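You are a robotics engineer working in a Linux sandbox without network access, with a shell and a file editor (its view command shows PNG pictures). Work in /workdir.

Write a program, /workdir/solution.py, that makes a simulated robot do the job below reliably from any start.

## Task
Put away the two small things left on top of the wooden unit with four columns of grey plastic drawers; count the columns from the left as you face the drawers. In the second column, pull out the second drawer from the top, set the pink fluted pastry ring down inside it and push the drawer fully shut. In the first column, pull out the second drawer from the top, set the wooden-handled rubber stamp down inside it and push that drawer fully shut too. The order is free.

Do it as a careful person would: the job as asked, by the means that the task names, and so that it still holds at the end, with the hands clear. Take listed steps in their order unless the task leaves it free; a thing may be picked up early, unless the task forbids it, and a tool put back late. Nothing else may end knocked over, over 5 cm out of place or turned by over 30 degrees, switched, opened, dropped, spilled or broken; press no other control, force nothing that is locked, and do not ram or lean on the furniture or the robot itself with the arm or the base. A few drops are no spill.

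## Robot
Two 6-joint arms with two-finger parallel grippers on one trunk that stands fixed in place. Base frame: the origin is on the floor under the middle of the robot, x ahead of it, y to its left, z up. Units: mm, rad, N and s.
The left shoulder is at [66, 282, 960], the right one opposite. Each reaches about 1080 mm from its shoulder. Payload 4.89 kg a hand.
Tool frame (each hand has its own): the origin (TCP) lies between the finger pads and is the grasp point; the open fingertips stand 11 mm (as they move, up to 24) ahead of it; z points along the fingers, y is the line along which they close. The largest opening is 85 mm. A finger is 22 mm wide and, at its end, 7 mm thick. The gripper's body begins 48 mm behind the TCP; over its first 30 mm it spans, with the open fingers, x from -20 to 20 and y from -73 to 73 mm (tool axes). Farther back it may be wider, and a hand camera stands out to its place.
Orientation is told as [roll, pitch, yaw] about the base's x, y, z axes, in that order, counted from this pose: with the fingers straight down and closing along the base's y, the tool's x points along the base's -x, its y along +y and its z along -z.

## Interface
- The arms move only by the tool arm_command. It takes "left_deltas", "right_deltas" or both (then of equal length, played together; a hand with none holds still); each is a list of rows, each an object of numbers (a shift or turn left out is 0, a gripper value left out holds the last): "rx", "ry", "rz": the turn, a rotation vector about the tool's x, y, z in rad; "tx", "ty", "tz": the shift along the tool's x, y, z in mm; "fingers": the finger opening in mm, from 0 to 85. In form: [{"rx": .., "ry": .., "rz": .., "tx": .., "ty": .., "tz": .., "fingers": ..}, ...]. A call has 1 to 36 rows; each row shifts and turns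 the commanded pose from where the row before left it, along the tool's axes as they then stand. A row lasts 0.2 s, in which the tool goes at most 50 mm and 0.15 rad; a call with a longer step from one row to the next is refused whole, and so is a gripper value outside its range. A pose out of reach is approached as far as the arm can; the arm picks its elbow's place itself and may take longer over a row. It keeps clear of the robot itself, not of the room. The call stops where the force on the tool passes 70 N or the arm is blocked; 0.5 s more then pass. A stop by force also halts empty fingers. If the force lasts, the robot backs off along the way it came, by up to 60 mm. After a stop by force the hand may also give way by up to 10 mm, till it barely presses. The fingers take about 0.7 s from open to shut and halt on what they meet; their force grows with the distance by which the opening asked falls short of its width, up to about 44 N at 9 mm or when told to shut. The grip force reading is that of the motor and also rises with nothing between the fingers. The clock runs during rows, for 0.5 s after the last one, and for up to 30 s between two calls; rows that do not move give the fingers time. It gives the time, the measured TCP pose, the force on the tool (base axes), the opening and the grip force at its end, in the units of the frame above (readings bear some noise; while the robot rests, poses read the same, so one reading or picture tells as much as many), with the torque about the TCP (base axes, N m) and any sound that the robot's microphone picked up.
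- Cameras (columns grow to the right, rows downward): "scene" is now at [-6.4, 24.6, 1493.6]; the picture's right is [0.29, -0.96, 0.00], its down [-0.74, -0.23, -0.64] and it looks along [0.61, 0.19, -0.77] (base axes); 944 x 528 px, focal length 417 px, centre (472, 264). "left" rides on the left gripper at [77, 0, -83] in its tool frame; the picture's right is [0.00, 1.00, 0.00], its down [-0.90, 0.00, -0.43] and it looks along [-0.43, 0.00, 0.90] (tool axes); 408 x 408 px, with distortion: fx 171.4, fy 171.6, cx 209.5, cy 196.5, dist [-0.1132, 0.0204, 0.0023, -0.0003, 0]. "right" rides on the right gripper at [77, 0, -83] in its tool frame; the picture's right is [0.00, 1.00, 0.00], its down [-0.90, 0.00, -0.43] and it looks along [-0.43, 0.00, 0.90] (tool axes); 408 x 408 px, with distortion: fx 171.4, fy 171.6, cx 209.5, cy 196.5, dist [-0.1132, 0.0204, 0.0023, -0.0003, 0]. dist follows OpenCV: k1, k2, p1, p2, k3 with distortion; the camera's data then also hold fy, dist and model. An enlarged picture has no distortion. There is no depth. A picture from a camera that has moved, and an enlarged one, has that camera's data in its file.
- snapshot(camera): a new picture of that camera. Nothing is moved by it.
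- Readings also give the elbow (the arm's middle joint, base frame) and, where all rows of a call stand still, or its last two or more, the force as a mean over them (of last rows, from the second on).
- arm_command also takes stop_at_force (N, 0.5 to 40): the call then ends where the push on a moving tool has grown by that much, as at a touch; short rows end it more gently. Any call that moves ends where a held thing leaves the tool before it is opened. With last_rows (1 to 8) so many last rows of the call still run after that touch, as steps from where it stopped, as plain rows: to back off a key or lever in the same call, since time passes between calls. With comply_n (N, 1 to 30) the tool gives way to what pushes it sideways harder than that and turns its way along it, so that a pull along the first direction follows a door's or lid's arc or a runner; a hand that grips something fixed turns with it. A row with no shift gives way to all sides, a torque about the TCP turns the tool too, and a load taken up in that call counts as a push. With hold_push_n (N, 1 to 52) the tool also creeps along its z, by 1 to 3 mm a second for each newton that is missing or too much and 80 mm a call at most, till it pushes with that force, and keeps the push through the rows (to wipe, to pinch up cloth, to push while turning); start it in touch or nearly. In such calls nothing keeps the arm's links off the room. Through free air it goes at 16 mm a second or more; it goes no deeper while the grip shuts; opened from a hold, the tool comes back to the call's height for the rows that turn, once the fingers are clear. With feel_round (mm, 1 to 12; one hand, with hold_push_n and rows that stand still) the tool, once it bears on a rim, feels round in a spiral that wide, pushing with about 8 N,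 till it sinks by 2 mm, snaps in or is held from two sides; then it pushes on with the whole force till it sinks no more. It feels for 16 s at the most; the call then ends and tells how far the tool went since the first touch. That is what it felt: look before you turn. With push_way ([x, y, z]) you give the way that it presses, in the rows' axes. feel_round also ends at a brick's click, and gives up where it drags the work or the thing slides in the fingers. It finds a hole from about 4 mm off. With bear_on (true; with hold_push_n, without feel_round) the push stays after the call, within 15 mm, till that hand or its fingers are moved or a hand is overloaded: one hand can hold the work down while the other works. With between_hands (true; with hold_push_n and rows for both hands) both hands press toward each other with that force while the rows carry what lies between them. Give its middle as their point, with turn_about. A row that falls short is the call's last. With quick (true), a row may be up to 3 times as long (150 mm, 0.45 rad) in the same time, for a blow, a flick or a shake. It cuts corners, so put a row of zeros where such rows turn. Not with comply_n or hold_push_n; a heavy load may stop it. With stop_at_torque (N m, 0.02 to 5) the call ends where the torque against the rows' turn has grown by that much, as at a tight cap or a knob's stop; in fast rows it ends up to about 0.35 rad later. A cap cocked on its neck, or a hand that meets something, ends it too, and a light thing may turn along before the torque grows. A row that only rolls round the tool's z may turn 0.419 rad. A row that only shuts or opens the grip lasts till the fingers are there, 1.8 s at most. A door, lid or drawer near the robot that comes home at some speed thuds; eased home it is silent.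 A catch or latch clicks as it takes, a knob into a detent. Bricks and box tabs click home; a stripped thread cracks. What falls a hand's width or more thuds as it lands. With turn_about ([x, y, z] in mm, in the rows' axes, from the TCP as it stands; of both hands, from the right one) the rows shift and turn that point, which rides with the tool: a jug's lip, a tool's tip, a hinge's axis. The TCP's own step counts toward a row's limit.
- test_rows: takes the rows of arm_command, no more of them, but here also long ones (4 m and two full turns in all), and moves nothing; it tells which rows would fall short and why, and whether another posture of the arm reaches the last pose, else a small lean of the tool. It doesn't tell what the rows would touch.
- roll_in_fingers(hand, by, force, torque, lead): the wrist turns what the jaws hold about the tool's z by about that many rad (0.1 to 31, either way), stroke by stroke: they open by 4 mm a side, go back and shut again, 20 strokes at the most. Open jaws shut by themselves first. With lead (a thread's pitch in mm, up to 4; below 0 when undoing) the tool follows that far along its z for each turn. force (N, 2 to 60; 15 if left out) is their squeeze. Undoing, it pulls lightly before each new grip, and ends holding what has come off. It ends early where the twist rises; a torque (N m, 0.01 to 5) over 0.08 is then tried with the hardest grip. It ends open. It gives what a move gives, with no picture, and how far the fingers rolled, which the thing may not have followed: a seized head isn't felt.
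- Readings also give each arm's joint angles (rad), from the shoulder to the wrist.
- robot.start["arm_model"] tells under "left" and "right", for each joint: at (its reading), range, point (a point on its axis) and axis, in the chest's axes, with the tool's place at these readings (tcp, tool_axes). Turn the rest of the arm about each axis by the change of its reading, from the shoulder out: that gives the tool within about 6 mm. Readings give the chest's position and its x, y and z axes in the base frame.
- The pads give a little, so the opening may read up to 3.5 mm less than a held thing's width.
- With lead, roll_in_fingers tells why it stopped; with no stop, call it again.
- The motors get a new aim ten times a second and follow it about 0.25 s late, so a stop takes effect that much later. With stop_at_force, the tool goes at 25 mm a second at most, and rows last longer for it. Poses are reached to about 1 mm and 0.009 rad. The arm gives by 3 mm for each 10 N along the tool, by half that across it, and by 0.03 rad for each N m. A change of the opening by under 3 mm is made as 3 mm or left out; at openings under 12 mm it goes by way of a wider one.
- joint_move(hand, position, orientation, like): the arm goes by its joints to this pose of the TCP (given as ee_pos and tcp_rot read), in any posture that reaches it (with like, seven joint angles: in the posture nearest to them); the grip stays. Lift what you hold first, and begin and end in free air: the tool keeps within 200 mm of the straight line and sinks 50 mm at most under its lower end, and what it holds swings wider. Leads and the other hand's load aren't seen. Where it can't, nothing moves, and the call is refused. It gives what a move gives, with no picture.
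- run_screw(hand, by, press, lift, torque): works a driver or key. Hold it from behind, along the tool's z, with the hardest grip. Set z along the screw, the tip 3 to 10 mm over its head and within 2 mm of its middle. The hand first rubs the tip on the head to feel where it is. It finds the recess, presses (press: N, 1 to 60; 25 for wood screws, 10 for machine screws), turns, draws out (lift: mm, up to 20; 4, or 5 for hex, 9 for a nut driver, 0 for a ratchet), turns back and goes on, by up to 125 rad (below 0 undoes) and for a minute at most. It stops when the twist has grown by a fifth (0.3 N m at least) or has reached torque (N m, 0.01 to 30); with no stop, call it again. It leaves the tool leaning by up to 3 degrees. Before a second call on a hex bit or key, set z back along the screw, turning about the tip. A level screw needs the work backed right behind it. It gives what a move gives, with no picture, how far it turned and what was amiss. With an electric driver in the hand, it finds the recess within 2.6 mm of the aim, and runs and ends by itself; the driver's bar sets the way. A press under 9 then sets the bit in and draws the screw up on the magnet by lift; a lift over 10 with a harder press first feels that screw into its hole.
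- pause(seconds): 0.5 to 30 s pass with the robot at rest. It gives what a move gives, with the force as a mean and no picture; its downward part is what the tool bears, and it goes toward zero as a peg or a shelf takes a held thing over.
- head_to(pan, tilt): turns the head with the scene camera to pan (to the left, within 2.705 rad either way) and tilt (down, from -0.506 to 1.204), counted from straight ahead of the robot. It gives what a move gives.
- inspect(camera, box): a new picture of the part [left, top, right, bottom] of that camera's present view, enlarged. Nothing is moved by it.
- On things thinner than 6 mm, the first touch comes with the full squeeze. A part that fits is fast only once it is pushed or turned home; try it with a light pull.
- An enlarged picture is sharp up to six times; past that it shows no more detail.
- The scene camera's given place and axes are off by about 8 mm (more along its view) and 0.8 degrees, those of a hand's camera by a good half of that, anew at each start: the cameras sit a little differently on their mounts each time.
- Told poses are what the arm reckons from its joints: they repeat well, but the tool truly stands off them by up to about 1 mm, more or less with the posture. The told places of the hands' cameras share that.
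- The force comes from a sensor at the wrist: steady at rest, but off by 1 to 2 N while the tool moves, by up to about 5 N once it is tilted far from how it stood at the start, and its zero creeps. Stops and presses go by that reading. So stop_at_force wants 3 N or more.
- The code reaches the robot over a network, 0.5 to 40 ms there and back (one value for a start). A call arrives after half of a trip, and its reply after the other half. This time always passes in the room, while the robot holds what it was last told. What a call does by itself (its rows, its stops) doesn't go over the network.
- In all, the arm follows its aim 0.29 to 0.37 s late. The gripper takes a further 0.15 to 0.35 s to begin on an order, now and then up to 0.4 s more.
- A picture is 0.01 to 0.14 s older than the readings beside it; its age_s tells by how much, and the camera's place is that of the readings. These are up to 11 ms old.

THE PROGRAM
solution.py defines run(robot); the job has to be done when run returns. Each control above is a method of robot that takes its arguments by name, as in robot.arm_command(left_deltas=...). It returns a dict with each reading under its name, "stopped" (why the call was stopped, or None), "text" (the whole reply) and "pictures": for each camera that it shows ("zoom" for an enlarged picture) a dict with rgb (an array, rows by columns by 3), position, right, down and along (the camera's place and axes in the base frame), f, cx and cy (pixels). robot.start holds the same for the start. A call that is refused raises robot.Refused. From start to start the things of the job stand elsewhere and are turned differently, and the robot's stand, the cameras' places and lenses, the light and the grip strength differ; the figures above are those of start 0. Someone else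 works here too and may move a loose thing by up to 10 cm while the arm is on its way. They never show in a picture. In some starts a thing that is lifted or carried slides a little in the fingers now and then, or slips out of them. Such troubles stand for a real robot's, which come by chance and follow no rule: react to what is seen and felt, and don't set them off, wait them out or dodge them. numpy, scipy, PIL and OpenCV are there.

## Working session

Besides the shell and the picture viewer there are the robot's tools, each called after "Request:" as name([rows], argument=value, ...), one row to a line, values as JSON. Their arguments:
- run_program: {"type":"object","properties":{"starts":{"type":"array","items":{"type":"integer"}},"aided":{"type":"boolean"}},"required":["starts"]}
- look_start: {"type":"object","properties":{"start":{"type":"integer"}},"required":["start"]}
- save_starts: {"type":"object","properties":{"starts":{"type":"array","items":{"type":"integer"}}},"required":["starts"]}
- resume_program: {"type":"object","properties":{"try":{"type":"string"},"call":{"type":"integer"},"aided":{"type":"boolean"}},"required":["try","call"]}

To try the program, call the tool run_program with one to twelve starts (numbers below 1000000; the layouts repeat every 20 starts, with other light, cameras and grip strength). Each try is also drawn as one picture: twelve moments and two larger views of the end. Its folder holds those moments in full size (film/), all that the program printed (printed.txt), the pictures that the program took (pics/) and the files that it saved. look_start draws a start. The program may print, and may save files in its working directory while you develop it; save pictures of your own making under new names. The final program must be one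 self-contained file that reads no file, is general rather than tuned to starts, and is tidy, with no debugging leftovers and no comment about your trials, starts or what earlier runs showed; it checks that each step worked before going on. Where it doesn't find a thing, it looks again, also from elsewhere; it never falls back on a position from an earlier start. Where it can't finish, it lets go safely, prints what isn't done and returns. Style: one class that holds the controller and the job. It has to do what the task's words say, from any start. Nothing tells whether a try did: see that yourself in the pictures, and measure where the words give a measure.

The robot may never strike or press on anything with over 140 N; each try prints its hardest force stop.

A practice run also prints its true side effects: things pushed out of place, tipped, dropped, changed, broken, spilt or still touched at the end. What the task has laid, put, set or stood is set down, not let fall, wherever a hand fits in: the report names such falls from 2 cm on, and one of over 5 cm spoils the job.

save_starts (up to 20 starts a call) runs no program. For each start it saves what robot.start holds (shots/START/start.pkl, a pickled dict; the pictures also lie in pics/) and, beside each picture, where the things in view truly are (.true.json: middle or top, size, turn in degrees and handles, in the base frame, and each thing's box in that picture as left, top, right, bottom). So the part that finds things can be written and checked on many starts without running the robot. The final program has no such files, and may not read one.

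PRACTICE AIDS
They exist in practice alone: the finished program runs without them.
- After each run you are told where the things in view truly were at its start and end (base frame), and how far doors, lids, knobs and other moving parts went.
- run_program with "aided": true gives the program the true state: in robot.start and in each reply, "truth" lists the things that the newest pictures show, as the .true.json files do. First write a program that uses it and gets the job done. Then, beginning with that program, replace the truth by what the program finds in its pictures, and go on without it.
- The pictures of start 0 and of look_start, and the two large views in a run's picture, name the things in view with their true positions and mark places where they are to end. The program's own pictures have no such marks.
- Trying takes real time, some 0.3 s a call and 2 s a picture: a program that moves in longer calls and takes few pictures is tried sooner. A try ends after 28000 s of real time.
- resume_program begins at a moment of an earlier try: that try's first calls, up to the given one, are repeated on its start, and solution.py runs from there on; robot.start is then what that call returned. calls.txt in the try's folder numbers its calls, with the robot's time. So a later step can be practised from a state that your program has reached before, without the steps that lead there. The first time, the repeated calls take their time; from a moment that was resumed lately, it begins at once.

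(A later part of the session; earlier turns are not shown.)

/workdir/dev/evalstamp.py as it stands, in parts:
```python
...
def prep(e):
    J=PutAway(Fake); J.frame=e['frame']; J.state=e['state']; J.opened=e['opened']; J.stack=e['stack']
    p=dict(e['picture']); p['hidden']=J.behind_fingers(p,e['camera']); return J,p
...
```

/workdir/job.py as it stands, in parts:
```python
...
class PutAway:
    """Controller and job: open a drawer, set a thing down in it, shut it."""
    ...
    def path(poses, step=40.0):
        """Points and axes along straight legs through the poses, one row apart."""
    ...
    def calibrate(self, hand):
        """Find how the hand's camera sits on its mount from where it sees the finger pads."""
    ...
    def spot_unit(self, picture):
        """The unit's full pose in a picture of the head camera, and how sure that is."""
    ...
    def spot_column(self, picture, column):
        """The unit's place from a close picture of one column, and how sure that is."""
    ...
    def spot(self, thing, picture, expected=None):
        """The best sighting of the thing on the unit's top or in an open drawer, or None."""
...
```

Request:
run_program(starts=[72,73,74,75,76,77,78,79,1002,2005,3018,4007])

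```text
start 72: the program ran to its end; ended at 187 s after 90 calls; force stops 0; side effects: none; picture: runs/013_start72/film.png
truly, at the start (base frame, mm): second column fifth drawer middle [1080.0, -7.0, 508.0], slid to 0.0 (shut 0.0, open 320.0); fluted pastry cutter middle [920.0, -240.0, 727.0], turned 0.0 degrees; first column fifth drawer middle [1080.0, 328.0, 508.0], slid to 0.0 (shut 0.0, open 320.0); rubber stamp middle [954.0, 201.0, 751.0], turned -41.0 degrees
truly, at the end (base frame, mm): second column fifth drawer middle [1080.0, -7.0, 508.0], slid to -0.0 (shut 0.0, open 320.0); fluted pastry cutter middle [1036.0, -5.0, 507.0], turned 1.0 degrees; first column fifth drawer middle [1080.0, 328.0, 508.0], slid to -0.0 (shut 0.0, open 320.0); rubber stamp middle [1019.0, 331.0, 531.0], turned -43.0 degrees
truly, parts that move: second column fifth drawer slides from 0 (shut) to 320 (open) mm: 0 at the start, 0 to 236.5 on the way, -0 at the end; first column fifth drawer slides from 0 (shut) to 320 (open) mm: 0 at the start, 0 to 238 on the way, -0 at the end; second column top drawer slides from 0 (shut) to 320 (open) mm: 0 at the start, 0 to 0 on the way, 0 at the end; second column fourth drawer slides from 0 (shut) to 320 (open) mm: 0 at the start, 0 to 0 on the way, 0 at the end; first column top drawer slides from 0 (shut) to 320 (open) mm: 0 at the start, 0 to 0 on the way, 0 at the end; second column third drawer slides from 0 (shut) to 320 (open) mm: 0 at the start, 0 to 0 on the way, 0 at the end; third column fifth drawer slides from 0 (shut) to 320 (open) mm: 0 at the start, 0 to 0 on the way, 0 at the end; third column top drawer slides from 0 (shut) to 320 (open) mm: 0 at the start, 0 to 0 on the way, 0 at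 the end

start 73: the program ran to its end; ended at 179 s after 88 calls; force stops 0; side effects: none; picture: runs/013_start73/film.png
truly, at the start (base frame, mm): second column fifth drawer middle [1030.0, -7.0, 508.0], slid to 0.0 (shut 0.0, open 320.0); fluted pastry cutter middle [870.0, -240.0, 727.0], turned 0.0 degrees; first column fifth drawer middle [1030.0, 328.0, 508.0], slid to 0.0 (shut 0.0, open 320.0); rubber stamp middle [879.0, 218.0, 751.0], turned 24.0 degrees; letter tray middle [1023.0, -35.0, 919.0], turned -82.0 degrees; letter tray middle [1023.0, -36.0, 873.0], turned -82.0 degrees; letter tray middle [1023.0, -35.0, 827.0], turned -82.0 degrees; letter tray middle [1023.0, -36.0, 781.0], turned -82.0 degrees; drawing paper sheet middle [1023.0, -429.0, 712.0], its own corners [[891.0, -272.0, 712.0], [875.0, -572.0, 712.0], [1155.0, -586.0, 712.0], [1171.0, -287.0, 713.0]], 100% lying open; letter tray middle [1023.0, -35.0, 735.0], turned -82.0 degrees
truly, at the end (base frame, mm): second column fifth drawer middle [1030.0, -7.0, 508.0], slid to -0.0 (shut 0.0, open 320.0); fluted pastry cutter middle [986.0, -7.0, 507.0], turned 8.0 degrees; first column fifth drawer middle [1030.0, 328.0, 508.0], slid to -0.0 (shut 0.0, open 320.0); rubber stamp middle [990.0, 330.0, 531.0], turned 26.0 degrees
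truly, parts that move: second column fifth drawer slides from 0 (shut) to 320 (open) mm: 0 at the start, 0 to 236.5 on the way, -0 at the end; first column fifth drawer slides from 0 (shut) to 320 (open) mm: 0 at the start, 0 to 238.4 on the way, -0 at the end; second column top drawer slides from 0 (shut) to 320 (open) mm: 0 at the start, 0 to 0 on the way, 0 at the end; second column fourth drawer slides from 0 (shut) to 320 (open) mm: 0 at the start, 0 to 0 on the way, 0 at the end; second column third drawer slides from 0 (shut) to 320 (open) mm: 0 at the start, 0 to 0 on the way, 0 at the end; first column top drawer slides from 0 (shut) to 320 (open) mm: 0 at the start, 0 to 0 on the way, 0 at the end; third column fifth drawer slides from 0 (shut) to 320 (open) mm: 0 at the start, 0 to 0 on the way, 0 at the end; third column top drawer slides from 0 (shut) to 320 (open) mm: 0 at the start, 0 to 0 on the way, 0 at the end

start 74: the program ran to its end; ended at 176 s after 88 calls; force stops 0; side effects: none; picture: runs/013_start74/film.png
truly, at the start (base frame, mm): second column fifth drawer middle [930.0, -7.0, 508.0], slid to 0.0 (shut 0.0, open 320.0); fluted pastry cutter middle [770.0, -240.0, 727.0], turned 0.0 degrees; first column fifth drawer middle [930.0, 328.0, 508.0], slid to 0.0 (shut 0.0, open 320.0); rubber stamp middle [753.0, 356.0, 751.0], turned 104.0 degrees; letter tray middle [923.0, -35.0, 919.0], turned -82.0 degrees; letter tray middle [923.0, -36.0, 873.0], turned -82.0 degrees; letter tray middle [923.0, -35.0, 827.0], turned -82.0 degrees; drawing paper sheet middle [923.0, 331.0, 712.0], its own corners [[773.0, 416.0, 712.0], [794.0, 217.0, 712.0], [1073.0, 246.0, 712.0], [1052.0, 445.0, 712.0]], 100%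 lying open; letter tray middle [923.0, -36.0, 781.0], turned -82.0 degrees; letter tray middle [923.0, -35.0, 735.0], turned -82.0 degrees; drawing paper sheet middle [923.0, -429.0, 712.0], its own corners [[791.0, -272.0, 712.0], [775.0, -572.0, 712.0], [1055.0, -586.0, 712.0], [1071.0, -287.0, 713.0]], 100% lying open; first column top drawer middle [930.0, 328.0, 607.0], slid to 0.0 (shut 0.0, open 320.0); third column top drawer middle [930.0, -342.0, 607.0], slid to 0.0 (shut 0.0, open 320.0)
truly, at the end (base frame, mm): second column fifth drawer middle [930.0, -7.0, 508.0], slid to -0.0 (shut 0.0, open 320.0); first column fifth drawer middle [930.0, 328.0, 508.0], slid to -0.0 (shut 0.0, open 320.0); rubber stamp middle [888.0, 329.0, 531.0], turned 104.0 degrees
truly, parts that move: second column fifth drawer slides from 0 (shut) to 320 (open) mm: 0 at the start, 0 to 237.8 on the way, -0 at the end; first column fifth drawer slides from 0 (shut) to 320 (open) mm: 0 at the start, 0 to 237.7 on the way, -0 at the end; first column top drawer slides from 0 (shut) to 320 (open) mm: 0 at the start, 0 to 0 on the way, 0 at the end; third column top drawer slides from 0 (shut) to 320 (open) mm: 0 at the start, 0 to 0 on the way, 0 at the end; second column top drawer slides from 0 (shut) to 320 (open) mm: 0 at the start, 0 to 0 on the way, 0 at the end; second column fourth drawer slides from 0 (shut) to 320 (open) mm: 0 at the start, 0 to 0 on the way, 0 at the end; second column third drawer slides from 0 (shut) to 320 (open) mm: 0 at the start, 0 to 0 on the way, 0 at the end; third column fifth drawer slides from 0 (shut) to 320 (open) mm: 0 at the start, 0 to 0 on the way, 0 at the end

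start 75: the program ran to its end; ended at 188 s after 90 calls; force stops 0; side effects: none; picture: runs/013_start75/film.png
truly, at the start (base frame, mm): second column fifth drawer middle [1030.0, 43.0, 508.0], slid to 0.0 (shut 0.0, open 320.0); fluted pastry cutter middle [870.0, -190.0, 727.0], turned 0.0 degrees; first column fifth drawer middle [1030.0, 378.0, 508.0], slid to 0.0 (shut 0.0, open 320.0); rubber stamp middle [926.0, 263.0, 751.0], turned 179.0 degrees; drawing paper sheet middle [1023.0, 381.0, 712.0], its own corners [[873.0, 466.0, 712.0], [894.0, 267.0, 712.0], [1173.0, 296.0, 712.0], [1152.0, 495.0, 712.0]], 100% lying open
truly, at the end (base frame, mm): second column fifth drawer middle [1030.0, 43.0, 508.0], slid to -0.0 (shut 0.0, open 320.0); fluted pastry cutter middle [988.0, 43.0, 507.0], turned 4.0 degrees; first column fifth drawer middle [1030.0, 378.0, 508.0], slid to -0.0 (shut 0.0, open 320.0); rubber stamp middle [990.0, 379.0, 531.0], turned 179.0 degrees
truly, parts that move: second column fifth drawer slides from 0 (shut) to 320 (open) mm: 0 at the start, 0 to 236.3 on the way, -0 at the end; first column fifth drawer slides from 0 (shut) to 320 (open) mm: 0 at the start, 0 to 237.7 on the way, -0 at the end; second column top drawer slides from 0 (shut) to 320 (open) mm: 0 at the start, 0 to 0 on the way, 0 at the end; second column fourth drawer slides from 0 (shut) to 320 (open) mm: 0 at the start, 0 to 0 on the way, 0 at the end; second column third drawer slides from 0 (shut) to 320 (open) mm: 0 at the start, 0 to 0 on the way, 0 at the end; third column fifth drawer slides from 0 (shut) to 320 (open) mm: 0 at the start, 0 to 0 on the way, 0 at the end; third column top drawer slides from 0 (shut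) to 320 (open) mm: 0 at the start, 0 to 0 on the way, 0 at the end; first column top drawer slides from 0 (shut) to 320 (open) mm: 0 at the start, 0 to 0 on the way, 0 at the end

start 76: the program ran to its end; ended at 181 s after 89 calls; force stops 0; side effects: none; picture: runs/013_start76/film.png
truly, at the start (base frame, mm): second column fifth drawer middle [1030.0, -107.0, 508.0], slid to 0.0 (shut 0.0, open 320.0); fluted pastry cutter middle [870.0, -340.0, 727.0], turned 0.0 degrees; first column fifth drawer middle [1030.0, 228.0, 508.0], slid to 0.0 (shut 0.0, open 320.0); rubber stamp middle [847.0, 169.0, 751.0], turned 4.0 degrees
truly, at the end (base frame, mm): second column fifth drawer middle [1030.0, -107.0, 508.0], slid to -0.0 (shut 0.0, open 320.0); first column fifth drawer middle [1030.0, 228.0, 508.0], slid to -0.0 (shut 0.0, open 320.0); rubber stamp middle [989.0, 227.0, 531.0], turned 4.0 degrees
truly, parts that move: second column fifth drawer slides from 0 (shut) to 320 (open) mm: 0 at the start, 0 to 238.4 on the way, -0 at the end; first column fifth drawer slides from 0 (shut) to 320 (open) mm: 0 at the start, 0 to 237.5 on the way, -0 at the end; second column top drawer slides from 0 (shut) to 320 (open) mm: 0 at the start, 0 to 0 on the way, 0 at the end; second column fourth drawer slides from 0 (shut) to 320 (open) mm: 0 at the start, 0 to 0 on the way, 0 at the end; second column third drawer slides from 0 (shut) to 320 (open) mm: 0 at the start, 0 to 0 on the way, 0 at the end; first column top drawer slides from 0 (shut) to 320 (open) mm: 0 at the start, 0 to 0 on the way, 0 at the end; third column fifth drawer slides from 0 (shut) to 320 (open) mm: 0 at the start, 0 to 0 on the way, 0 at the end;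 second column second drawer slides from 0 (shut) to 320 (open) mm: 0 at the start, 0 to 0 on the way, 0 at the end

start 77: the program ran to its end; ended at 183 s after 90 calls; force stops 0; side effects: none; picture: runs/013_start77/film.png
truly, at the start (base frame, mm): second column fifth drawer middle [930.0, -57.0, 508.0], slid to 0.0 (shut 0.0, open 320.0); fluted pastry cutter middle [770.0, -290.0, 727.0], turned 0.0 degrees; first column fifth drawer middle [930.0, 278.0, 508.0], slid to 0.0 (shut 0.0, open 320.0); rubber stamp middle [750.0, 221.0, 751.0], turned -106.0 degrees; drawing paper sheet middle [923.0, 281.0, 712.0], its own corners [[773.0, 366.0, 712.0], [794.0, 167.0, 712.0], [1073.0, 196.0, 712.0], [1052.0, 395.0, 712.0]], 100% lying open; letter tray middle [923.0, -85.0, 919.0], turned -82.0 degrees; letter tray middle [923.0, -86.0, 873.0], turned -82.0 degrees; first column top drawer middle [930.0, 278.0, 607.0], slid to 0.0 (shut 0.0, open 320.0)
truly, at the end (base frame, mm): second column fifth drawer middle [930.0, -57.0, 508.0], slid to -0.0 (shut 0.0, open 320.0); first column fifth drawer middle [930.0, 278.0, 508.0], slid to -0.0 (shut 0.0, open 320.0); rubber stamp middle [887.0, 279.0, 531.0], turned -106.0 degrees
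truly, parts that move: second column fifth drawer slides from 0 (shut) to 320 (open) mm: 0 at the start, 0 to 237.2 on the way, -0 at the end; first column fifth drawer slides from 0 (shut) to 320 (open) mm: 0 at the start, 0 to 237.4 on the way, -0 at the end; first column top drawer slides from 0 (shut) to 320 (open) mm: 0 at the start, 0 to 0 on the way, 0 at the end; second column top drawer slides from 0 (shut) to 320 (open) mm: 0 at the start, 0 to 0 on the way, 0 at the end; second column fourth drawer slides from 0 (shut) to 320 (open) mm: 0 at the start, 0 to 0 on the way, 0 at the end; third column top drawer slides from 0 (shut) to 320 (open) mm: 0 at the start, 0 to 0 on the way, 0 at the end; second column third drawer slides from 0 (shut) to 320 (open) mm: 0 at the start, 0 to 0 on the way, 0 at the end; third column fifth drawer slides from 0 (shut) to 320 (open) mm: 0 at the start, 0 to 0 on the way, 0 at the end

start 78: the program ran to its end; ended at 185 s after 89 calls; force stops 0; side effects: none; picture: runs/013_start78/film.png
truly, at the start (base frame, mm): second column fifth drawer middle [1030.0, -57.0, 508.0], slid to 0.0 (shut 0.0, open 320.0); fluted pastry cutter middle [870.0, -290.0, 727.0], turned 0.0 degrees; first column fifth drawer middle [1030.0, 278.0, 508.0], slid to 0.0 (shut 0.0, open 320.0); rubber stamp middle [1018.0, 161.0, 751.0], turned -62.0 degrees
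truly, at the end (base frame, mm): second column fifth drawer middle [1030.0, -57.0, 508.0], slid to -0.0 (shut 0.0, open 320.0); fluted pastry cutter middle [989.0, -55.0, 507.0], turned 0.0 degrees; first column fifth drawer middle [1030.0, 278.0, 508.0], slid to -0.0 (shut 0.0, open 320.0); rubber stamp middle [989.0, 279.0, 531.0], turned -63.0 degrees
truly, parts that move: second column fifth drawer slides from 0 (shut) to 320 (open) mm: 0 at the start, 0 to 237.6 on the way, -0 at the end; first column fifth drawer slides from 0 (shut) to 320 (open) mm: 0 at the start, 0 to 238.2 on the way, -0 at the end; second column top drawer slides from 0 (shut) to 320 (open) mm: 0 at the start, 0 to 0 on the way, 0 at the end; second column fourth drawer slides from 0 (shut) to 320 (open) mm: 0 at the start, 0 to 0 on the way, 0 at the end; second column third drawer slides from 0 (shut) to 320 (open) mm: 0 at the start, 0 to 0 on the way, 0 at the end; third column fifth drawer slides from 0 (shut) to 320 (open) mm: 0 at the start, 0 to 0 on the way, 0 at the end; third column top drawer slides from 0 (shut) to 320 (open) mm: 0 at the start, 0 to 0 on the way, 0 at the end; first column top drawer slides from 0 (shut) to 320 (open) mm: 0 at the start, 0 to 0 on the way, 0 at the end

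start 79: the program ran to its end; ended at 179 s after 88 calls; force stops 0; side effects: none; picture: runs/013_start79/film.png
truly, at the start (base frame, mm): second column fifth drawer middle [880.0, -107.0, 508.0], slid to 0.0 (shut 0.0, open 320.0); fluted pastry cutter middle [720.0, -340.0, 727.0], turned 0.0 degrees; first column fifth drawer middle [880.0, 228.0, 508.0], slid to 0.0 (shut 0.0, open 320.0); rubber stamp middle [717.0, 163.0, 751.0], turned 89.0 degrees; letter tray middle [873.0, -135.0, 919.0], turned -82.0 degrees; letter tray middle [873.0, -136.0, 873.0], turned -82.0 degrees; letter tray middle [873.0, -135.0, 827.0], turned -82.0 degrees; letter tray middle [873.0, -136.0, 781.0], turned -82.0 degrees; letter tray middle [873.0, -135.0, 735.0], turned -82.0 degrees
truly, at the end (base frame, mm): second column fifth drawer middle [880.0, -107.0, 508.0], slid to -0.0 (shut 0.0, open 320.0); fluted pastry cutter middle [835.0, -109.0, 507.0], turned 0.0 degrees; first column fifth drawer middle [880.0, 228.0, 508.0], slid to -0.0 (shut 0.0, open 320.0); rubber stamp middle [821.0, 229.0, 531.0], turned 89.0 degrees
truly, parts that move: second column fifth drawer slides from 0 (shut) to 320 (open) mm: 0 at the start, 0 to 237.6 on the way, -0 at the end; first column fifth drawer slides from 0 (shut) to 320 (open) mm: 0 at the start, 0 to 217.4 on the way, -0 at the end; second column top drawer slides from 0 (shut) to 320 (open) mm: 0 at the start, 0 to 0 on the way, 0 at the end; second column fourth drawer slides from 0 (shut) to 320 (open) mm: 0 at the start, 0 to 0 on the way, 0 at the end; second column third drawer slides from 0 (shut) to 320 (open) mm: 0 at the start, 0 to 0 on the way, 0 at the end; first column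 top drawer slides from 0 (shut) to 320 (open) mm: 0 at the start, 0 to 0 on the way, 0 at the end; third column fifth drawer slides from 0 (shut) to 320 (open) mm: 0 at the start, 0 to 0 on the way, 0 at the end; third column top drawer slides from 0 (shut) to 320 (open) mm: 0 at the start, 0 to 0 on the way, 0 at the end

start 1002: the program ran to its end; ended at 180 s after 88 calls; force stops 0; side effects: none; picture: runs/013_start1002/film.png
truly, at the start (base frame, mm): second column fifth drawer middle [980.0, -157.0, 508.0], slid to 0.0 (shut 0.0, open 320.0); fluted pastry cutter middle [820.0, -390.0, 727.0], turned 0.0 degrees; first column fifth drawer middle [980.0, 178.0, 508.0], slid to 0.0 (shut 0.0, open 320.0); rubber stamp middle [1000.0, 71.0, 751.0], turned -47.0 degrees; drawing paper sheet middle [973.0, 181.0, 712.0], its own corners [[823.0, 266.0, 712.0], [844.0, 67.0, 712.0], [1123.0, 96.0, 712.0], [1102.0, 295.0, 712.0]], 100% lying open; letter tray middle [973.0, -185.0, 919.0], turned -82.0 degrees; letter tray middle [973.0, -186.0, 873.0], turned -82.0 degrees
truly, at the end (base frame, mm): second column fifth drawer middle [980.0, -157.0, 508.0], slid to -0.0 (shut 0.0, open 320.0); fluted pastry cutter middle [939.0, -156.0, 507.0], turned 0.0 degrees; first column fifth drawer middle [980.0, 178.0, 508.0], slid to -0.0 (shut 0.0, open 320.0); rubber stamp middle [943.0, 173.0, 531.0], turned -47.0 degrees
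truly, parts that move: second column fifth drawer slides from 0 (shut) to 320 (open) mm: 0 at the start, 0 to 237.1 on the way, -0 at the end; first column fifth drawer slides from 0 (shut) to 320 (open) mm: 0 at the start, 0 to 238.3 on the way, -0 at the end; second column top drawer slides from 0 (shut) to 320 (open) mm: 0 at the start, 0 to 0 on the way, 0 at the end; second column fourth drawer slides from 0 (shut) to 320 (open) mm: 0 at the start, 0 to 0 on the way, 0 at the end; second column third drawer slides from 0 (shut) to 320 (open) mm: 0 at the start, 0 to 0 on the way, 0 at the end; third column fifth drawer slides from 0 (shut) to 320 (open) mm: 0 at the start, 0 to 0 on the way, 0 at the end; first column top drawer slides from 0 (shut) to 320 (open) mm: 0 at the start, 0 to 0 on the way, 0 at the end; third column top drawer slides from 0 (shut) to 320 (open) mm: 0 at the start, 0 to 0 on the way, 0 at the end

start 2005: the program ran to its end; ended at 184 s after 90 calls; force stops 0; side effects: none; picture: runs/013_start2005/film.png
truly, at the start (base frame, mm): second column fifth drawer middle [980.0, -57.0, 508.0], slid to 0.0 (shut 0.0, open 320.0); fluted pastry cutter middle [820.0, -290.0, 727.0], turned 0.0 degrees; first column fifth drawer middle [980.0, 278.0, 508.0], slid to 0.0 (shut 0.0, open 320.0); rubber stamp middle [1014.0, 146.0, 751.0], turned 171.0 degrees; drawing paper sheet middle [973.0, 281.0, 712.0], its own corners [[823.0, 366.0, 712.0], [844.0, 167.0, 712.0], [1123.0, 196.0, 712.0], [1102.0, 395.0, 712.0]], 100% lying open; first column top drawer middle [980.0, 278.0, 607.0], slid to 0.0 (shut 0.0, open 320.0)
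truly, at the end (base frame, mm): second column fifth drawer middle [980.0, -57.0, 508.0], slid to -0.0 (shut 0.0, open 320.0); first column fifth drawer middle [980.0, 278.0, 508.0], slid to -0.0 (shut 0.0, open 320.0); rubber stamp middle [941.0, 279.0, 531.0], turned 171.0 degrees; first column fifth drawer top [988.0, 278.0, 492.0], turned -90.0 degrees
truly, parts that move: second column fifth drawer slides from 0 (shut) to 320 (open) mm: 0 at the start, 0 to 236.9 on the way, -0 at the end; first column fifth drawer slides from 0 (shut) to 320 (open) mm: 0 at the start, 0 to 237.9 on the way, -0 at the end; first column top drawer slides from 0 (shut) to 320 (open) mm: 0 at the start, 0 to 0 on the way, 0 at the end; second column top drawer slides from 0 (shut) to 320 (open) mm: 0 at the start, 0 to 0 on the way, 0 at the end; second column fourth drawer slides from 0 (shut) to 320 (open) mm: 0 at the start, 0 to 0 on the way, 0 at the end; second column third drawer slides from 0 (shut) to 320 (open) mm: 0 at the start, 0 to 0 on the way, 0 at the end; third column fifth drawer slides from 0 (shut) to 320 (open) mm: 0 at the start, 0 to 0 on the way, 0 at the end; third column top drawer slides from 0 (shut) to 320 (open) mm: 0 at the start, 0 to 0 on the way, 0 at the end

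start 3018: the program ran to its end; ended at 181 s after 88 calls; force stops 0; side effects: none; picture: runs/013_start3018/film.png
truly, at the start (base frame, mm): second column fifth drawer middle [1030.0, -57.0, 508.0], slid to 0.0 (shut 0.0, open 320.0); fluted pastry cutter middle [870.0, -290.0, 727.0], turned 0.0 degrees; first column fifth drawer middle [1030.0, 278.0, 508.0], slid to 0.0 (shut 0.0, open 320.0); rubber stamp middle [1018.0, 161.0, 751.0], turned -62.0 degrees; letter tray middle [1023.0, -85.0, 919.0], turned -82.0 degrees; letter tray middle [1023.0, -86.0, 873.0], turned -82.0 degrees; letter tray middle [1023.0, -85.0, 827.0], turned -82.0 degrees; letter tray middle [1023.0, -86.0, 781.0], turned -82.0 degrees; letter tray middle [1023.0, -85.0, 735.0], turned -82.0 degrees; drawing paper sheet middle [1023.0, -479.0, 712.0], its own corners [[891.0, -322.0, 712.0], [875.0, -622.0, 712.0], [1155.0, -636.0, 712.0], [1171.0, -337.0, 713.0]], 100% lying open
truly, at the end (base frame, mm): second column fifth drawer middle [1030.0, -57.0, 508.0], slid to -0.0 (shut 0.0, open 320.0); fluted pastry cutter middle [987.0, -55.0, 507.0], turned 1.0 degrees; first column fifth drawer middle [1030.0, 278.0, 508.0], slid to -0.0 (shut 0.0, open 320.0); rubber stamp middle [989.0, 278.0, 531.0], turned -63.0 degrees
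truly, parts that move: second column fifth drawer slides from 0 (shut) to 320 (open) mm: 0 at the start, 0 to 236.9 on the way, -0 at the end; first column fifth drawer slides from 0 (shut) to 320 (open) mm: 0 at the start, 0 to 237 on the way, -0 at the end; second column top drawer slides from 0 (shut) to 320 (open) mm: 0 at the start, 0 to 0 on the way, 0 at the end; second column fourth drawer slides from 0 (shut) to 320 (open) mm: 0 at the start, 0 to 0 on the way, 0 at the end; second column third drawer slides from 0 (shut) to 320 (open) mm: 0 at the start, 0 to 0 on the way, 0 at the end; first column top drawer slides from 0 (shut) to 320 (open) mm: 0 at the start, 0 to 0 on the way, 0 at the end; third column fifth drawer slides from 0 (shut) to 320 (open) mm: 0 at the start, 0 to 0 on the way, 0 at the end; third column top drawer slides from 0 (shut) to 320 (open) mm: 0 at the start, 0 to 0 on the way, 0 at the end

start 4007: the program ran to its end; ended at 176 s after 87 calls; force stops 0; side effects: none; picture: runs/013_start4007/film.png
truly, at the start (base frame, mm): second column fifth drawer middle [1030.0, -57.0, 508.0], slid to 0.0 (shut 0.0, open 320.0); fluted pastry cutter middle [870.0, -290.0, 727.0], turned 0.0 degrees; first column fifth drawer middle [1030.0, 278.0, 508.0], slid to 0.0 (shut 0.0, open 320.0); rubber stamp middle [895.0, 160.0, 751.0], turned 149.0 degrees; letter tray middle [1023.0, -85.0, 919.0], turned -82.0 degrees; letter tray middle [1023.0, -86.0, 873.0], turned -82.0 degrees
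truly, at the end (base frame, mm): second column fifth drawer middle [1030.0, -57.0, 508.0], slid to -0.0 (shut 0.0, open 320.0); fluted pastry cutter middle [986.0, -56.0, 507.0], turned 0.0 degrees; first column fifth drawer middle [1030.0, 278.0, 508.0], slid to -0.0 (shut 0.0, open 320.0); rubber stamp middle [988.0, 279.0, 531.0], turned 149.0 degrees
truly, parts that move: second column fifth drawer slides from 0 (shut) to 320 (open) mm: 0 at the start, 0 to 237.3 on the way, -0 at the end; first column fifth drawer slides from 0 (shut) to 320 (open) mm: 0 at the start, 0 to 237.5 on the way, -0 at the end; second column top drawer slides from 0 (shut) to 320 (open) mm: 0 at the start, 0 to 0 on the way, 0 at the end; second column fourth drawer slides from 0 (shut) to 320 (open) mm: 0 at the start, 0 to 0 on the way, 0 at the end; second column third drawer slides from 0 (shut) to 320 (open) mm: 0 at the start, 0 to 0 on the way, 0 at the end; first column top drawer slides from 0 (shut) to 320 (open) mm: 0 at the start, 0 to 0 on the way, 0 at the end; third column fifth drawer slides from 0 (shut) to 320 (open) mm: 0 at the start, 0 to 0 on the way, 0 at the end; third column top drawer slides from 0 (shut) to 320 (open) mm: 0 at the start, 0 to 0 on the way, 0 at the end
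```

```bash
cd /workdir; wc -c runs/013*/printed.txt | tail -14; ls runs/013_start74 runs/013_start74/pics | head -40; head -c 1500 runs/013_start74/calls.txt; echo; for d in runs/013*; do echo $d $(ls $d/pics/*zoom*.png 2>/dev/null | wc -l) $(grep -ciE "left the tool|slip|thud" $d/calls.txt); done
```

```text
0 runs/013_start1002/printed.txt
0 runs/013_start2005/printed.txt
0 runs/013_start3018/printed.txt
0 runs/013_start4007/printed.txt
0 runs/013_start72/printed.txt
0 runs/013_start73/printed.txt
0 runs/013_start74/printed.txt
0 runs/013_start75/printed.txt
0 runs/013_start76/printed.txt
0 runs/013_start77/printed.txt
0 runs/013_start78/printed.txt
0 runs/013_start79/printed.txt
0 total
runs/013_start74:
calls.txt
film
film.png
pics
printed.txt
solution.py

runs/013_start74/pics:
000_left.json
000_left.png
000_right.json
000_right.png
000_scene.json
000_scene.png
005_zoom.json
005_zoom.png
006_zoom.json
006_zoom.png
007_zoom.json
007_zoom.png
009_zoom.json
009_zoom.png
015_zoom.json
015_zoom.png
041_zoom.json
041_zoom.png
052_zoom.json
052_zoom.png
063_zoom.json
063_zoom.png
065_zoom.json
065_zoom.png
069_zoom.json
069_zoom.png
094_zoom.json
094_zoom.png
103_zoom.json
103_zoom.png
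1 3.0 s arm_command
2 6.9 s arm_command
3 8.1 s head_to
4 8.1 s inspect
5 9.3 s inspect
6 9.3 s inspect
7 10.8 s arm_command
8 10.8 s inspect
9 12.3 s arm_command
10 16.6 s arm_command
11 17.4 s arm_command
12 17.4 s inspect
13 19.4 s arm_command
14 20.9 s arm_command
15 23.4 s arm_command
16 24.7 s arm_command
17 26.1 s arm_command
18 29.6 s arm_command
19 30.4 s arm_command
20 32.3 s arm_command
21 33.6 s arm_command
22 35.6 s arm_command
23 37.1 s arm_command
24 39.3 s arm_command
25 41.2 s arm_command
26 44.0 s arm_command
27 46.3 s arm_command
28 47.6 s arm_command
29 48.4 s arm_command
30 49.7 s arm_command
31 55.4 s arm_command
32 55.4 s inspect
33 56.7 s arm_command
34 59.4 s arm_command
35 61.9 s arm_command
36 68.8 s arm_command
37 71.3 s arm_command
38 72.8 s arm_command
39 74.4 s arm_command
40 74.4 s inspect
41 76.1 s arm_command
42 78.0 s arm_command
43 81.4 s arm_command
44 86.3 s arm_command
45 89.2 s arm_command
46 90.5 s arm_command
47 94.9 s arm_command
48 94.9 s inspect
49 96.3 s arm_command
50 96.4 s inspect
51 98.8 s arm_command
52 101.9 s arm_command
53 101.9 s inspect
54 104.3 s arm_command
55 105.8 s arm_command
56 108.2 s arm_command
57 109.5 s arm_command
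58 110.9 s arm_command
59 114.4 s arm_command
60 115.2 s arm_command
61 116.9 s arm_command
62 118.8 s arm_command
63 120.8 s arm_command
64 122.3 s arm_command
65 124.7 s arm_command
66 126.1 s arm_command
67 129.0 s arm_command
68 130.7 s arm_command
69 131.9 s arm_command
70 132.8 s arm_command

runs/013_start1002 12 0
runs/013_start2005 12 0
runs/013_start3018 12 0
runs/013_start4007 12 0
runs/013_start72 13 0
runs/013_start73 12 0
runs/013_start74 12 0
runs/013_start75 12 0
runs/013_start76 12 0
runs/013_start77 13 0
runs/013_start78 12 0
runs/013_start79 12 0
```

```bash
cd /workdir; python - <<'EOF'
import glob,cv2,numpy as np
tiles=[]
for d in sorted(glob.glob('runs/013*')):
    z=sorted(glob.glob(d+'/pics/*zoom.png'))
    im=cv2.resize(cv2.imread(z[6]),(230,230)); cv2.putText(im,d.split('start')[1],(5,22),0,0.7,(0,0,255),2); tiles.append(im)
rows=[np.hstack(tiles[:6]),np.hstack(tiles[6:])]
for s in (72,77):
    z=sorted(glob.glob(f'runs/013_start{s}/pics/*zoom.png'))[7:]
    rows.append(np.hstack([cv2.resize(cv2.imread(p),(230,230)) for p in z]))
cv2.imwrite('/tmp/o.png',np.vstack(rows))
EOF
cmp solution.py runs/013_start74/solution.py && echo same
```

```text
same
```

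View /tmp/o.png

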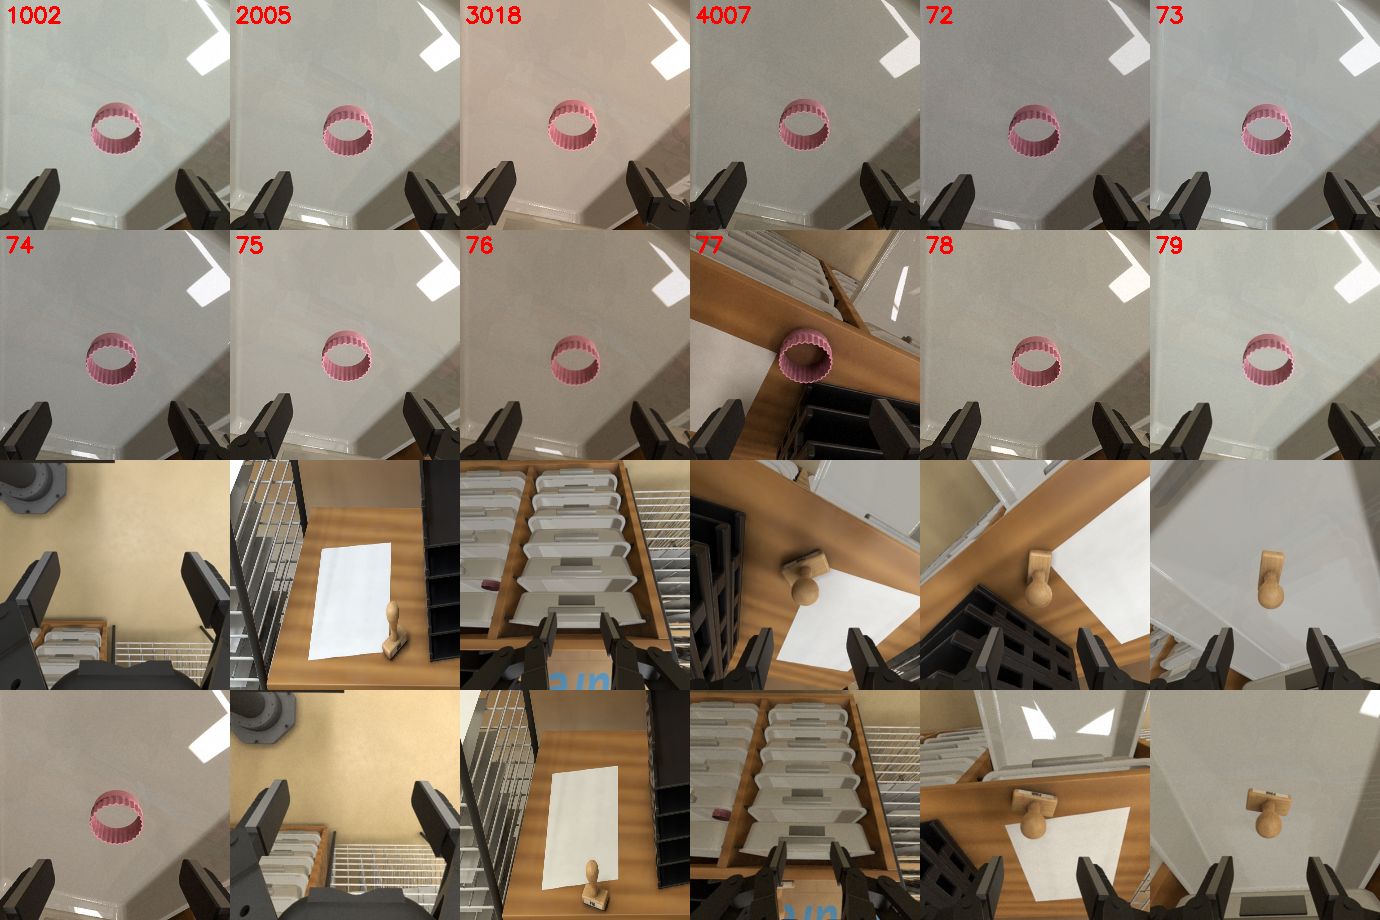

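```bash
cd /workdir; python - <<'EOF'
import glob,cv2,numpy as np,json,sys
sys.path.insert(0,'/workdir')
from job import *
class F: start={}
J=PutAway(F); np.set_printoptions(suppress=True,precision=1)
def load(p,o):
    j=json.load(open(p[:-4]+'.json')); j=j.get('camera',j) if isinstance(j.get('camera'),dict) else j
    d={k:np.array(v,float) for k,v in j.items() if k in('position','right','down','along','f','cx','cy')}
    d['position']=d['position']-o; d['rgb']=cv2.imread(p)[...,::-1].copy(); d['hidden']=np.zeros(d['rgb'].shape[:2],bool); return d
ims=[]
for s,o,thing,idx in ((77,(720,278,0),'ring',(3,5,6)),(72,(870,328,0),'stamp',(8,10,11))):
    z=sorted(glob.glob(f'runs/013_start{s}/pics/*zoom.png')); row=[]
    for i in idx:
        p=load(z[i],np.array(o)); r=J.spot(thing,p); print(s,z[i][-12:],r and (r['point'],r['axis'],round(float(r['match']),2)))
        row.append(cv2.resize(cv2.imread(z[i]),(420,420)))
    ims.append(np.hstack(row))
cv2.imwrite('/tmp/o.png',np.vstack(ims))
EOF
```

```text
77 009_zoom.png (array([  58.7, -574. ,  727. ]), array([0., 0., 1.]), 0.81)
77 040_zoom.png (array([  45.2, -565.8,  727. ]), array([0., 0., 1.]), 0.52)
77 042_zoom.png (array([  43.7, -569.7,  727. ]), array([0., 0., 1.]), 0.55)
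72 065_zoom.png (array([ 125.4, -114.8,  774. ]), array([ 0.,  0., -1.]), 0.54)
72 094_zoom.png (array([  85. , -122.2,  774. ]), array([ 0.,  0., -1.]), 0.49)
72 096_zoom.png (array([  88. , -123.8,  774. ]), array([ 0.,  0., -1.]), 0.61)
```

View /tmp/o.png

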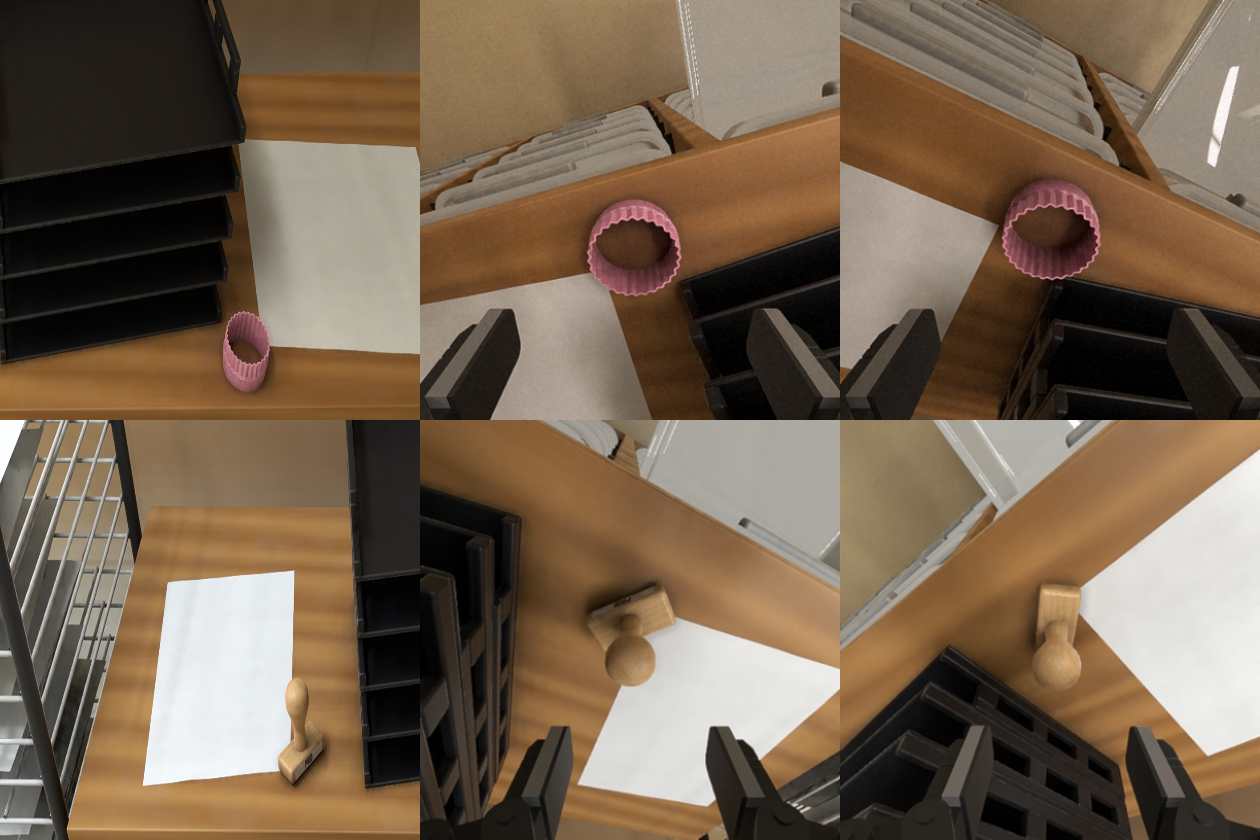

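```bash
cd /workdir; cat job.py dev/wrap.py > solution.py
```

```text
(no output)
```

Request:
run_program(starts=[72,77], aided=true)

```text
start 72: the program ran to its end; ended at 189 s after 90 calls; force stops 0; side effects: none; picture: runs/014_start72/film.png
truly, at the start (base frame, mm): second column fifth drawer middle [1080.0, -7.0, 508.0], slid to 0.0 (shut 0.0, open 320.0); fluted pastry cutter middle [920.0, -240.0, 727.0], turned 0.0 degrees; first column fifth drawer middle [1080.0, 328.0, 508.0], slid to 0.0 (shut 0.0, open 320.0); rubber stamp middle [954.0, 201.0, 751.0], turned -41.0 degrees
truly, at the end (base frame, mm): second column fifth drawer middle [1080.0, -7.0, 508.0], slid to -0.0 (shut 0.0, open 320.0); fluted pastry cutter middle [1036.0, -5.0, 507.0], turned 0.0 degrees; first column fifth drawer middle [1080.0, 328.0, 508.0], slid to -0.0 (shut 0.0, open 320.0); rubber stamp middle [1022.0, 336.0, 531.0], turned -42.0 degrees
truly, parts that move: second column fifth drawer slides from 0 (shut) to 320 (open) mm: 0 at the start, 0 to 237.1 on the way, -0 at the end; first column fifth drawer slides from 0 (shut) to 320 (open) mm: 0 at the start, 0 to 237.1 on the way, -0 at the end; second column top drawer slides from 0 (shut) to 320 (open) mm: 0 at the start, 0 to 0 on the way, 0 at the end; second column fourth drawer slides from 0 (shut) to 320 (open) mm: 0 at the start, 0 to 0 on the way, 0 at the end; first column top drawer slides from 0 (shut) to 320 (open) mm: 0 at the start, 0 to 0 on the way, 0 at the end; second column third drawer slides from 0 (shut) to 320 (open) mm: 0 at the start, 0 to 0 on the way, 0 at the end; third column fifth drawer slides from 0 (shut) to 320 (open) mm: 0 at the start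, 0 to 0 on the way, 0 at the end; third column top drawer slides from 0 (shut) to 320 (open) mm: 0 at the start, 0 to 0 on the way, 0 at the end

start 77: the program ran to its end; ended at 182 s after 90 calls; force stops 0; side effects: none; picture: runs/014_start77/film.png
truly, at the start (base frame, mm): second column fifth drawer middle [930.0, -57.0, 508.0], slid to 0.0 (shut 0.0, open 320.0); fluted pastry cutter middle [770.0, -290.0, 727.0], turned 0.0 degrees; first column fifth drawer middle [930.0, 278.0, 508.0], slid to 0.0 (shut 0.0, open 320.0); rubber stamp middle [750.0, 221.0, 751.0], turned -106.0 degrees; drawing paper sheet middle [923.0, 281.0, 712.0], its own corners [[773.0, 366.0, 712.0], [794.0, 167.0, 712.0], [1073.0, 196.0, 712.0], [1052.0, 395.0, 712.0]], 100% lying open; letter tray middle [923.0, -85.0, 919.0], turned -82.0 degrees; letter tray middle [923.0, -86.0, 873.0], turned -82.0 degrees; first column top drawer middle [930.0, 278.0, 607.0], slid to 0.0 (shut 0.0, open 320.0)
truly, at the end (base frame, mm): second column fifth drawer middle [930.0, -57.0, 508.0], slid to -0.0 (shut 0.0, open 320.0); first column fifth drawer middle [930.0, 278.0, 508.0], slid to -0.0 (shut 0.0, open 320.0); rubber stamp middle [889.0, 280.0, 531.0], turned -106.0 degrees
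truly, parts that move: second column fifth drawer slides from 0 (shut) to 320 (open) mm: 0 at the start, 0 to 237.1 on the way, -0 at the end; first column fifth drawer slides from 0 (shut) to 320 (open) mm: 0 at the start, 0 to 236.7 on the way, -0 at the end; first column top drawer slides from 0 (shut) to 320 (open) mm: 0 at the start, 0 to 0 on the way, 0 at the end; second column top drawer slides from 0 (shut) to 320 (open) mm: 0 at the start, 0 to 0 on the way, 0 at the end; second column fourth drawer slides from 0 (shut) to 320 (open) mm: 0 at the start, 0 to 0 on the way, 0 at the end; third column top drawer slides from 0 (shut) to 320 (open) mm: 0 at the start, 0 to 0 on the way, 0 at the end; second column third drawer slides from 0 (shut) to 320 (open) mm: 0 at the start, 0 to 0 on the way, 0 at the end; third column fifth drawer slides from 0 (shut) to 320 (open) mm: 0 at the start, 0 to 0 on the way, 0 at the end
```

```bash
cd /workdir; cp job.py solution.py; for s in 72 77; do grep -E "^(unit|stack|calib|spot|column|press)" runs/014_start$s/trace.txt | sed 's/array//g; s/  */ /g' | cut -c1-160; echo; done
```

```text
unit [918.2 332.1 13.2] [-0.09 -1.82 -0.79] 0.62 true [870. 328. 0.]
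stack [ 207.5 -362.6 97. ]
calibrate right [0.2 0.8 7. ]
spot ring (([ 50. , -569.9, 727. ]), ([0., 0., 1.]), 0.83) true (([ 50., -568., 727.]), 0) cpu 0.1
column 1 [873.2 329.6 0. ] -0.41 0.57 true [870. 328. 0.]
press_home 1.0699082926529648
spot ring (([ 53.1, -569.2, 727. ]), ([0., 0., 1.]), 0.85) true (([ 50., -568., 727.]), 0) cpu 0.1
spot ring (([ -69. , -334.8, 507. ]), ([0., 0., 1.]), 0.82) true (([ -71., -333., 507.]), 0) cpu 0.1
press_home -0.09493129739401951
calibrate left [ 1.2 -4.4 6.6]
spot stamp (([ 91. , -123. , 769.5]), ([-0.51, -0.29, -0.81]), 0.49) true (([ 84. , -128.04540766, 773.99896854]), 0) cpu 1.0
column 0 [870.6 330.6 0. ] -0.27 0.63 true [870. 328. 0.]
press_home 0.0054750254344959615
spot stamp (([ 83.4, -130.6, 774. ]), ([ 0., 0., -1.]), 0.58) true (([ 84. , -128.04540766, 773.99896854]), 0) cpu 1.6
spot stamp (([ 84.2, -129. , 774. ]), ([ 0., 0., -1.]), 0.63) true (([ 84. , -128.04540766, 773.99896854]), 0) cpu 1.0
spot stamp (([-86.2, 6.2, 554. ]), ([ 0., 0., -1.]), 0.72) true (([-85., 8., 554.]), 0) cpu 0.4
press_home -0.0962649767752417

unit [751.2 267.7 -7.8] [-0.51 -1.64 -0.31] 0.6 true [720. 278. 0.]
stack [ 209.9 -362.4 97.6]
calibrate right [-6.5 -0.5 9.8]
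spot ring (([ 53. , -570.6, 727. ]), ([0., 0., 1.]), 0.81) true (([ 50., -568., 727.]), 0) cpu 0.1
column 1 [718. 278.9 0. ] -0.1 0.55 true [720. 278. 0.]
press_home -1.769733959201595
spot ring (([ 49. , -569.3, 727. ]), ([0., 0., 1.]), 0.86) true (([ 50., -568., 727.]), 0) cpu 0.1
spot ring (([ -68.2, -334. , 507. ]), ([0., 0., 1.]), 0.74) true (([ -67., -333., 507.]), 0) cpu 0.1
press_home -0.0993195405888656
calibrate left [ 1.5 -3. 6.5]
spot stamp (([ 30.2, -54. , 774. ]), ([ 0., 0., -1.]), 0.64) true (([ 30., -57., 774.]), 0) cpu 1.1
column 0 [720.6 280. 0. ] -0.06 0.65 true [720. 278. 0.]
press_home 0.45853067159170635
spot stamp (([ 28.8, -57.8, 774. ]), ([ 0., 0., -1.]), 0.65) true (([ 30., -57., 774.]), 0) cpu 1.2
spot stamp (([-69.5, 1. , 554. ]), ([ 0., 0., -1.]), 0.62) true (([-67., 2., 554.]), 0) cpu 0.7
press_home -0.10065416823562501
```

```bash
cd /workdir; cat > dev/recal.py <<'EOF'
import sys; sys.path.insert(0,'/workdir/dev')
from evalstamp import *
import json
np.set_printoptions(precision=2)
L=pickle.load(open('runs/014_start77/log.pkl','rb'))
z=sorted(glob.glob('runs/013_start77/pics/*zoom.png'))
for i,e in enumerate(L[:6]):
    rgb=cv2.imread(z[i])[...,::-1].copy(); print(i,e['why'],rgb.shape,e['picture']['rgb'].shape, np.abs(rgb.astype(int)-e['picture']['rgb']).mean() if rgb.shape==e['picture']['rgb'].shape else None)
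    for name,im in (('replay',e['picture']['rgb']),('orig',rgb)):
        J,p=prep(e); p['rgb']=im
        if 'calibrate' in e['why']:
            J.look_ahead=lambda *a,**k:p; fe=J.fit_edges
            J.fit_edges=lambda *a:(r:=fe(*a),print('  ',name,a[3],r))[0]
            J.calibrate(e['camera'])
        elif i==0: print('  ',name,J.spot_unit(p))
        elif 'settle_frame' in e['why']: print('  ',name,J.spot_column(p,1))
        elif i>2 and im.shape==p['hidden'].shape+(3,): print('  ',name,J.spot('ring',p))
EOF
OMP_NUM_THREADS=1 python dev/recal.py
```

```text
0 ['attempt', 'attempt', 'survey'] (528, 944, 3) (528, 944, 3) 4.0573558680020545
   replay (array([751.23, 267.73,  -7.75,  -0.01,  -0.03,  -0.01]), np.float64(0.599986996621062))
   orig (array([749.14, 265.82, -10.47,  -0.01,  -0.02,  -0.01]), np.float64(0.5937791807732418))
1 ['attempt', 'attempt', 'survey'] (528, 944, 3) (528, 944, 3) 4.029818845231981
2 ['calibrate', 'calibrate', 'look_ahead'] (408, 408, 3) (408, 408, 3) 3.169253812636166
   replay [-6.  0. 10.] (array([-6.48, -0.54,  9.82]), np.float64(0.6268222640753447))
   orig [-6.  0. 10.] (array([-6.48, -0.53,  9.82]), np.float64(0.6241802373925348))
3 ['put_away', 'search', 'views'] (528, 944, 3) (528, 944, 3) 2.4273521764252695
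   replay {'point': array([  52.98, -570.56,  727.  ]), 'axis': array([0., 0., 1.]), 'level': 712.0, 'match': np.float64(0.813338461425773)}
   orig {'point': array([  34.66, -564.71,  743.  ]), 'axis': array([ 0.96, -0.29,  0.  ]), 'level': 712.0, 'match': np.float64(0.8156194777052606)}
4 ['put_away', 'settle_frame', 'look_ahead'] (408, 408, 3) (408, 408, 3) 6.557810297321543
   replay (array([-33.24,  11.01,   0.  ]), np.float64(0.5481546310905157))
   orig (array([-31.8 ,  13.51,   0.  ]), np.float64(0.5568698733818463))
5 ['transfer', 'close_in', 'look_ahead'] (408, 408, 3) (408, 408, 3) 40.25330201525055
   replay {'point': array([  49.04, -569.26,  727.  ]), 'axis': array([0., 0., 1.]), 'level': 712.0, 'match': np.float64(0.8647876040297858)}
   orig {'point': array([  64.27, -565.74,  727.  ]), 'axis': array([0., 0., 1.]), 'level': 712.0, 'match': np.float64(0.8259677110202149)}
```

```bash
cd /workdir; md5sum solution.py
```

```text
da3dbaa73d4d055aea7562222465d513  solution.py
```

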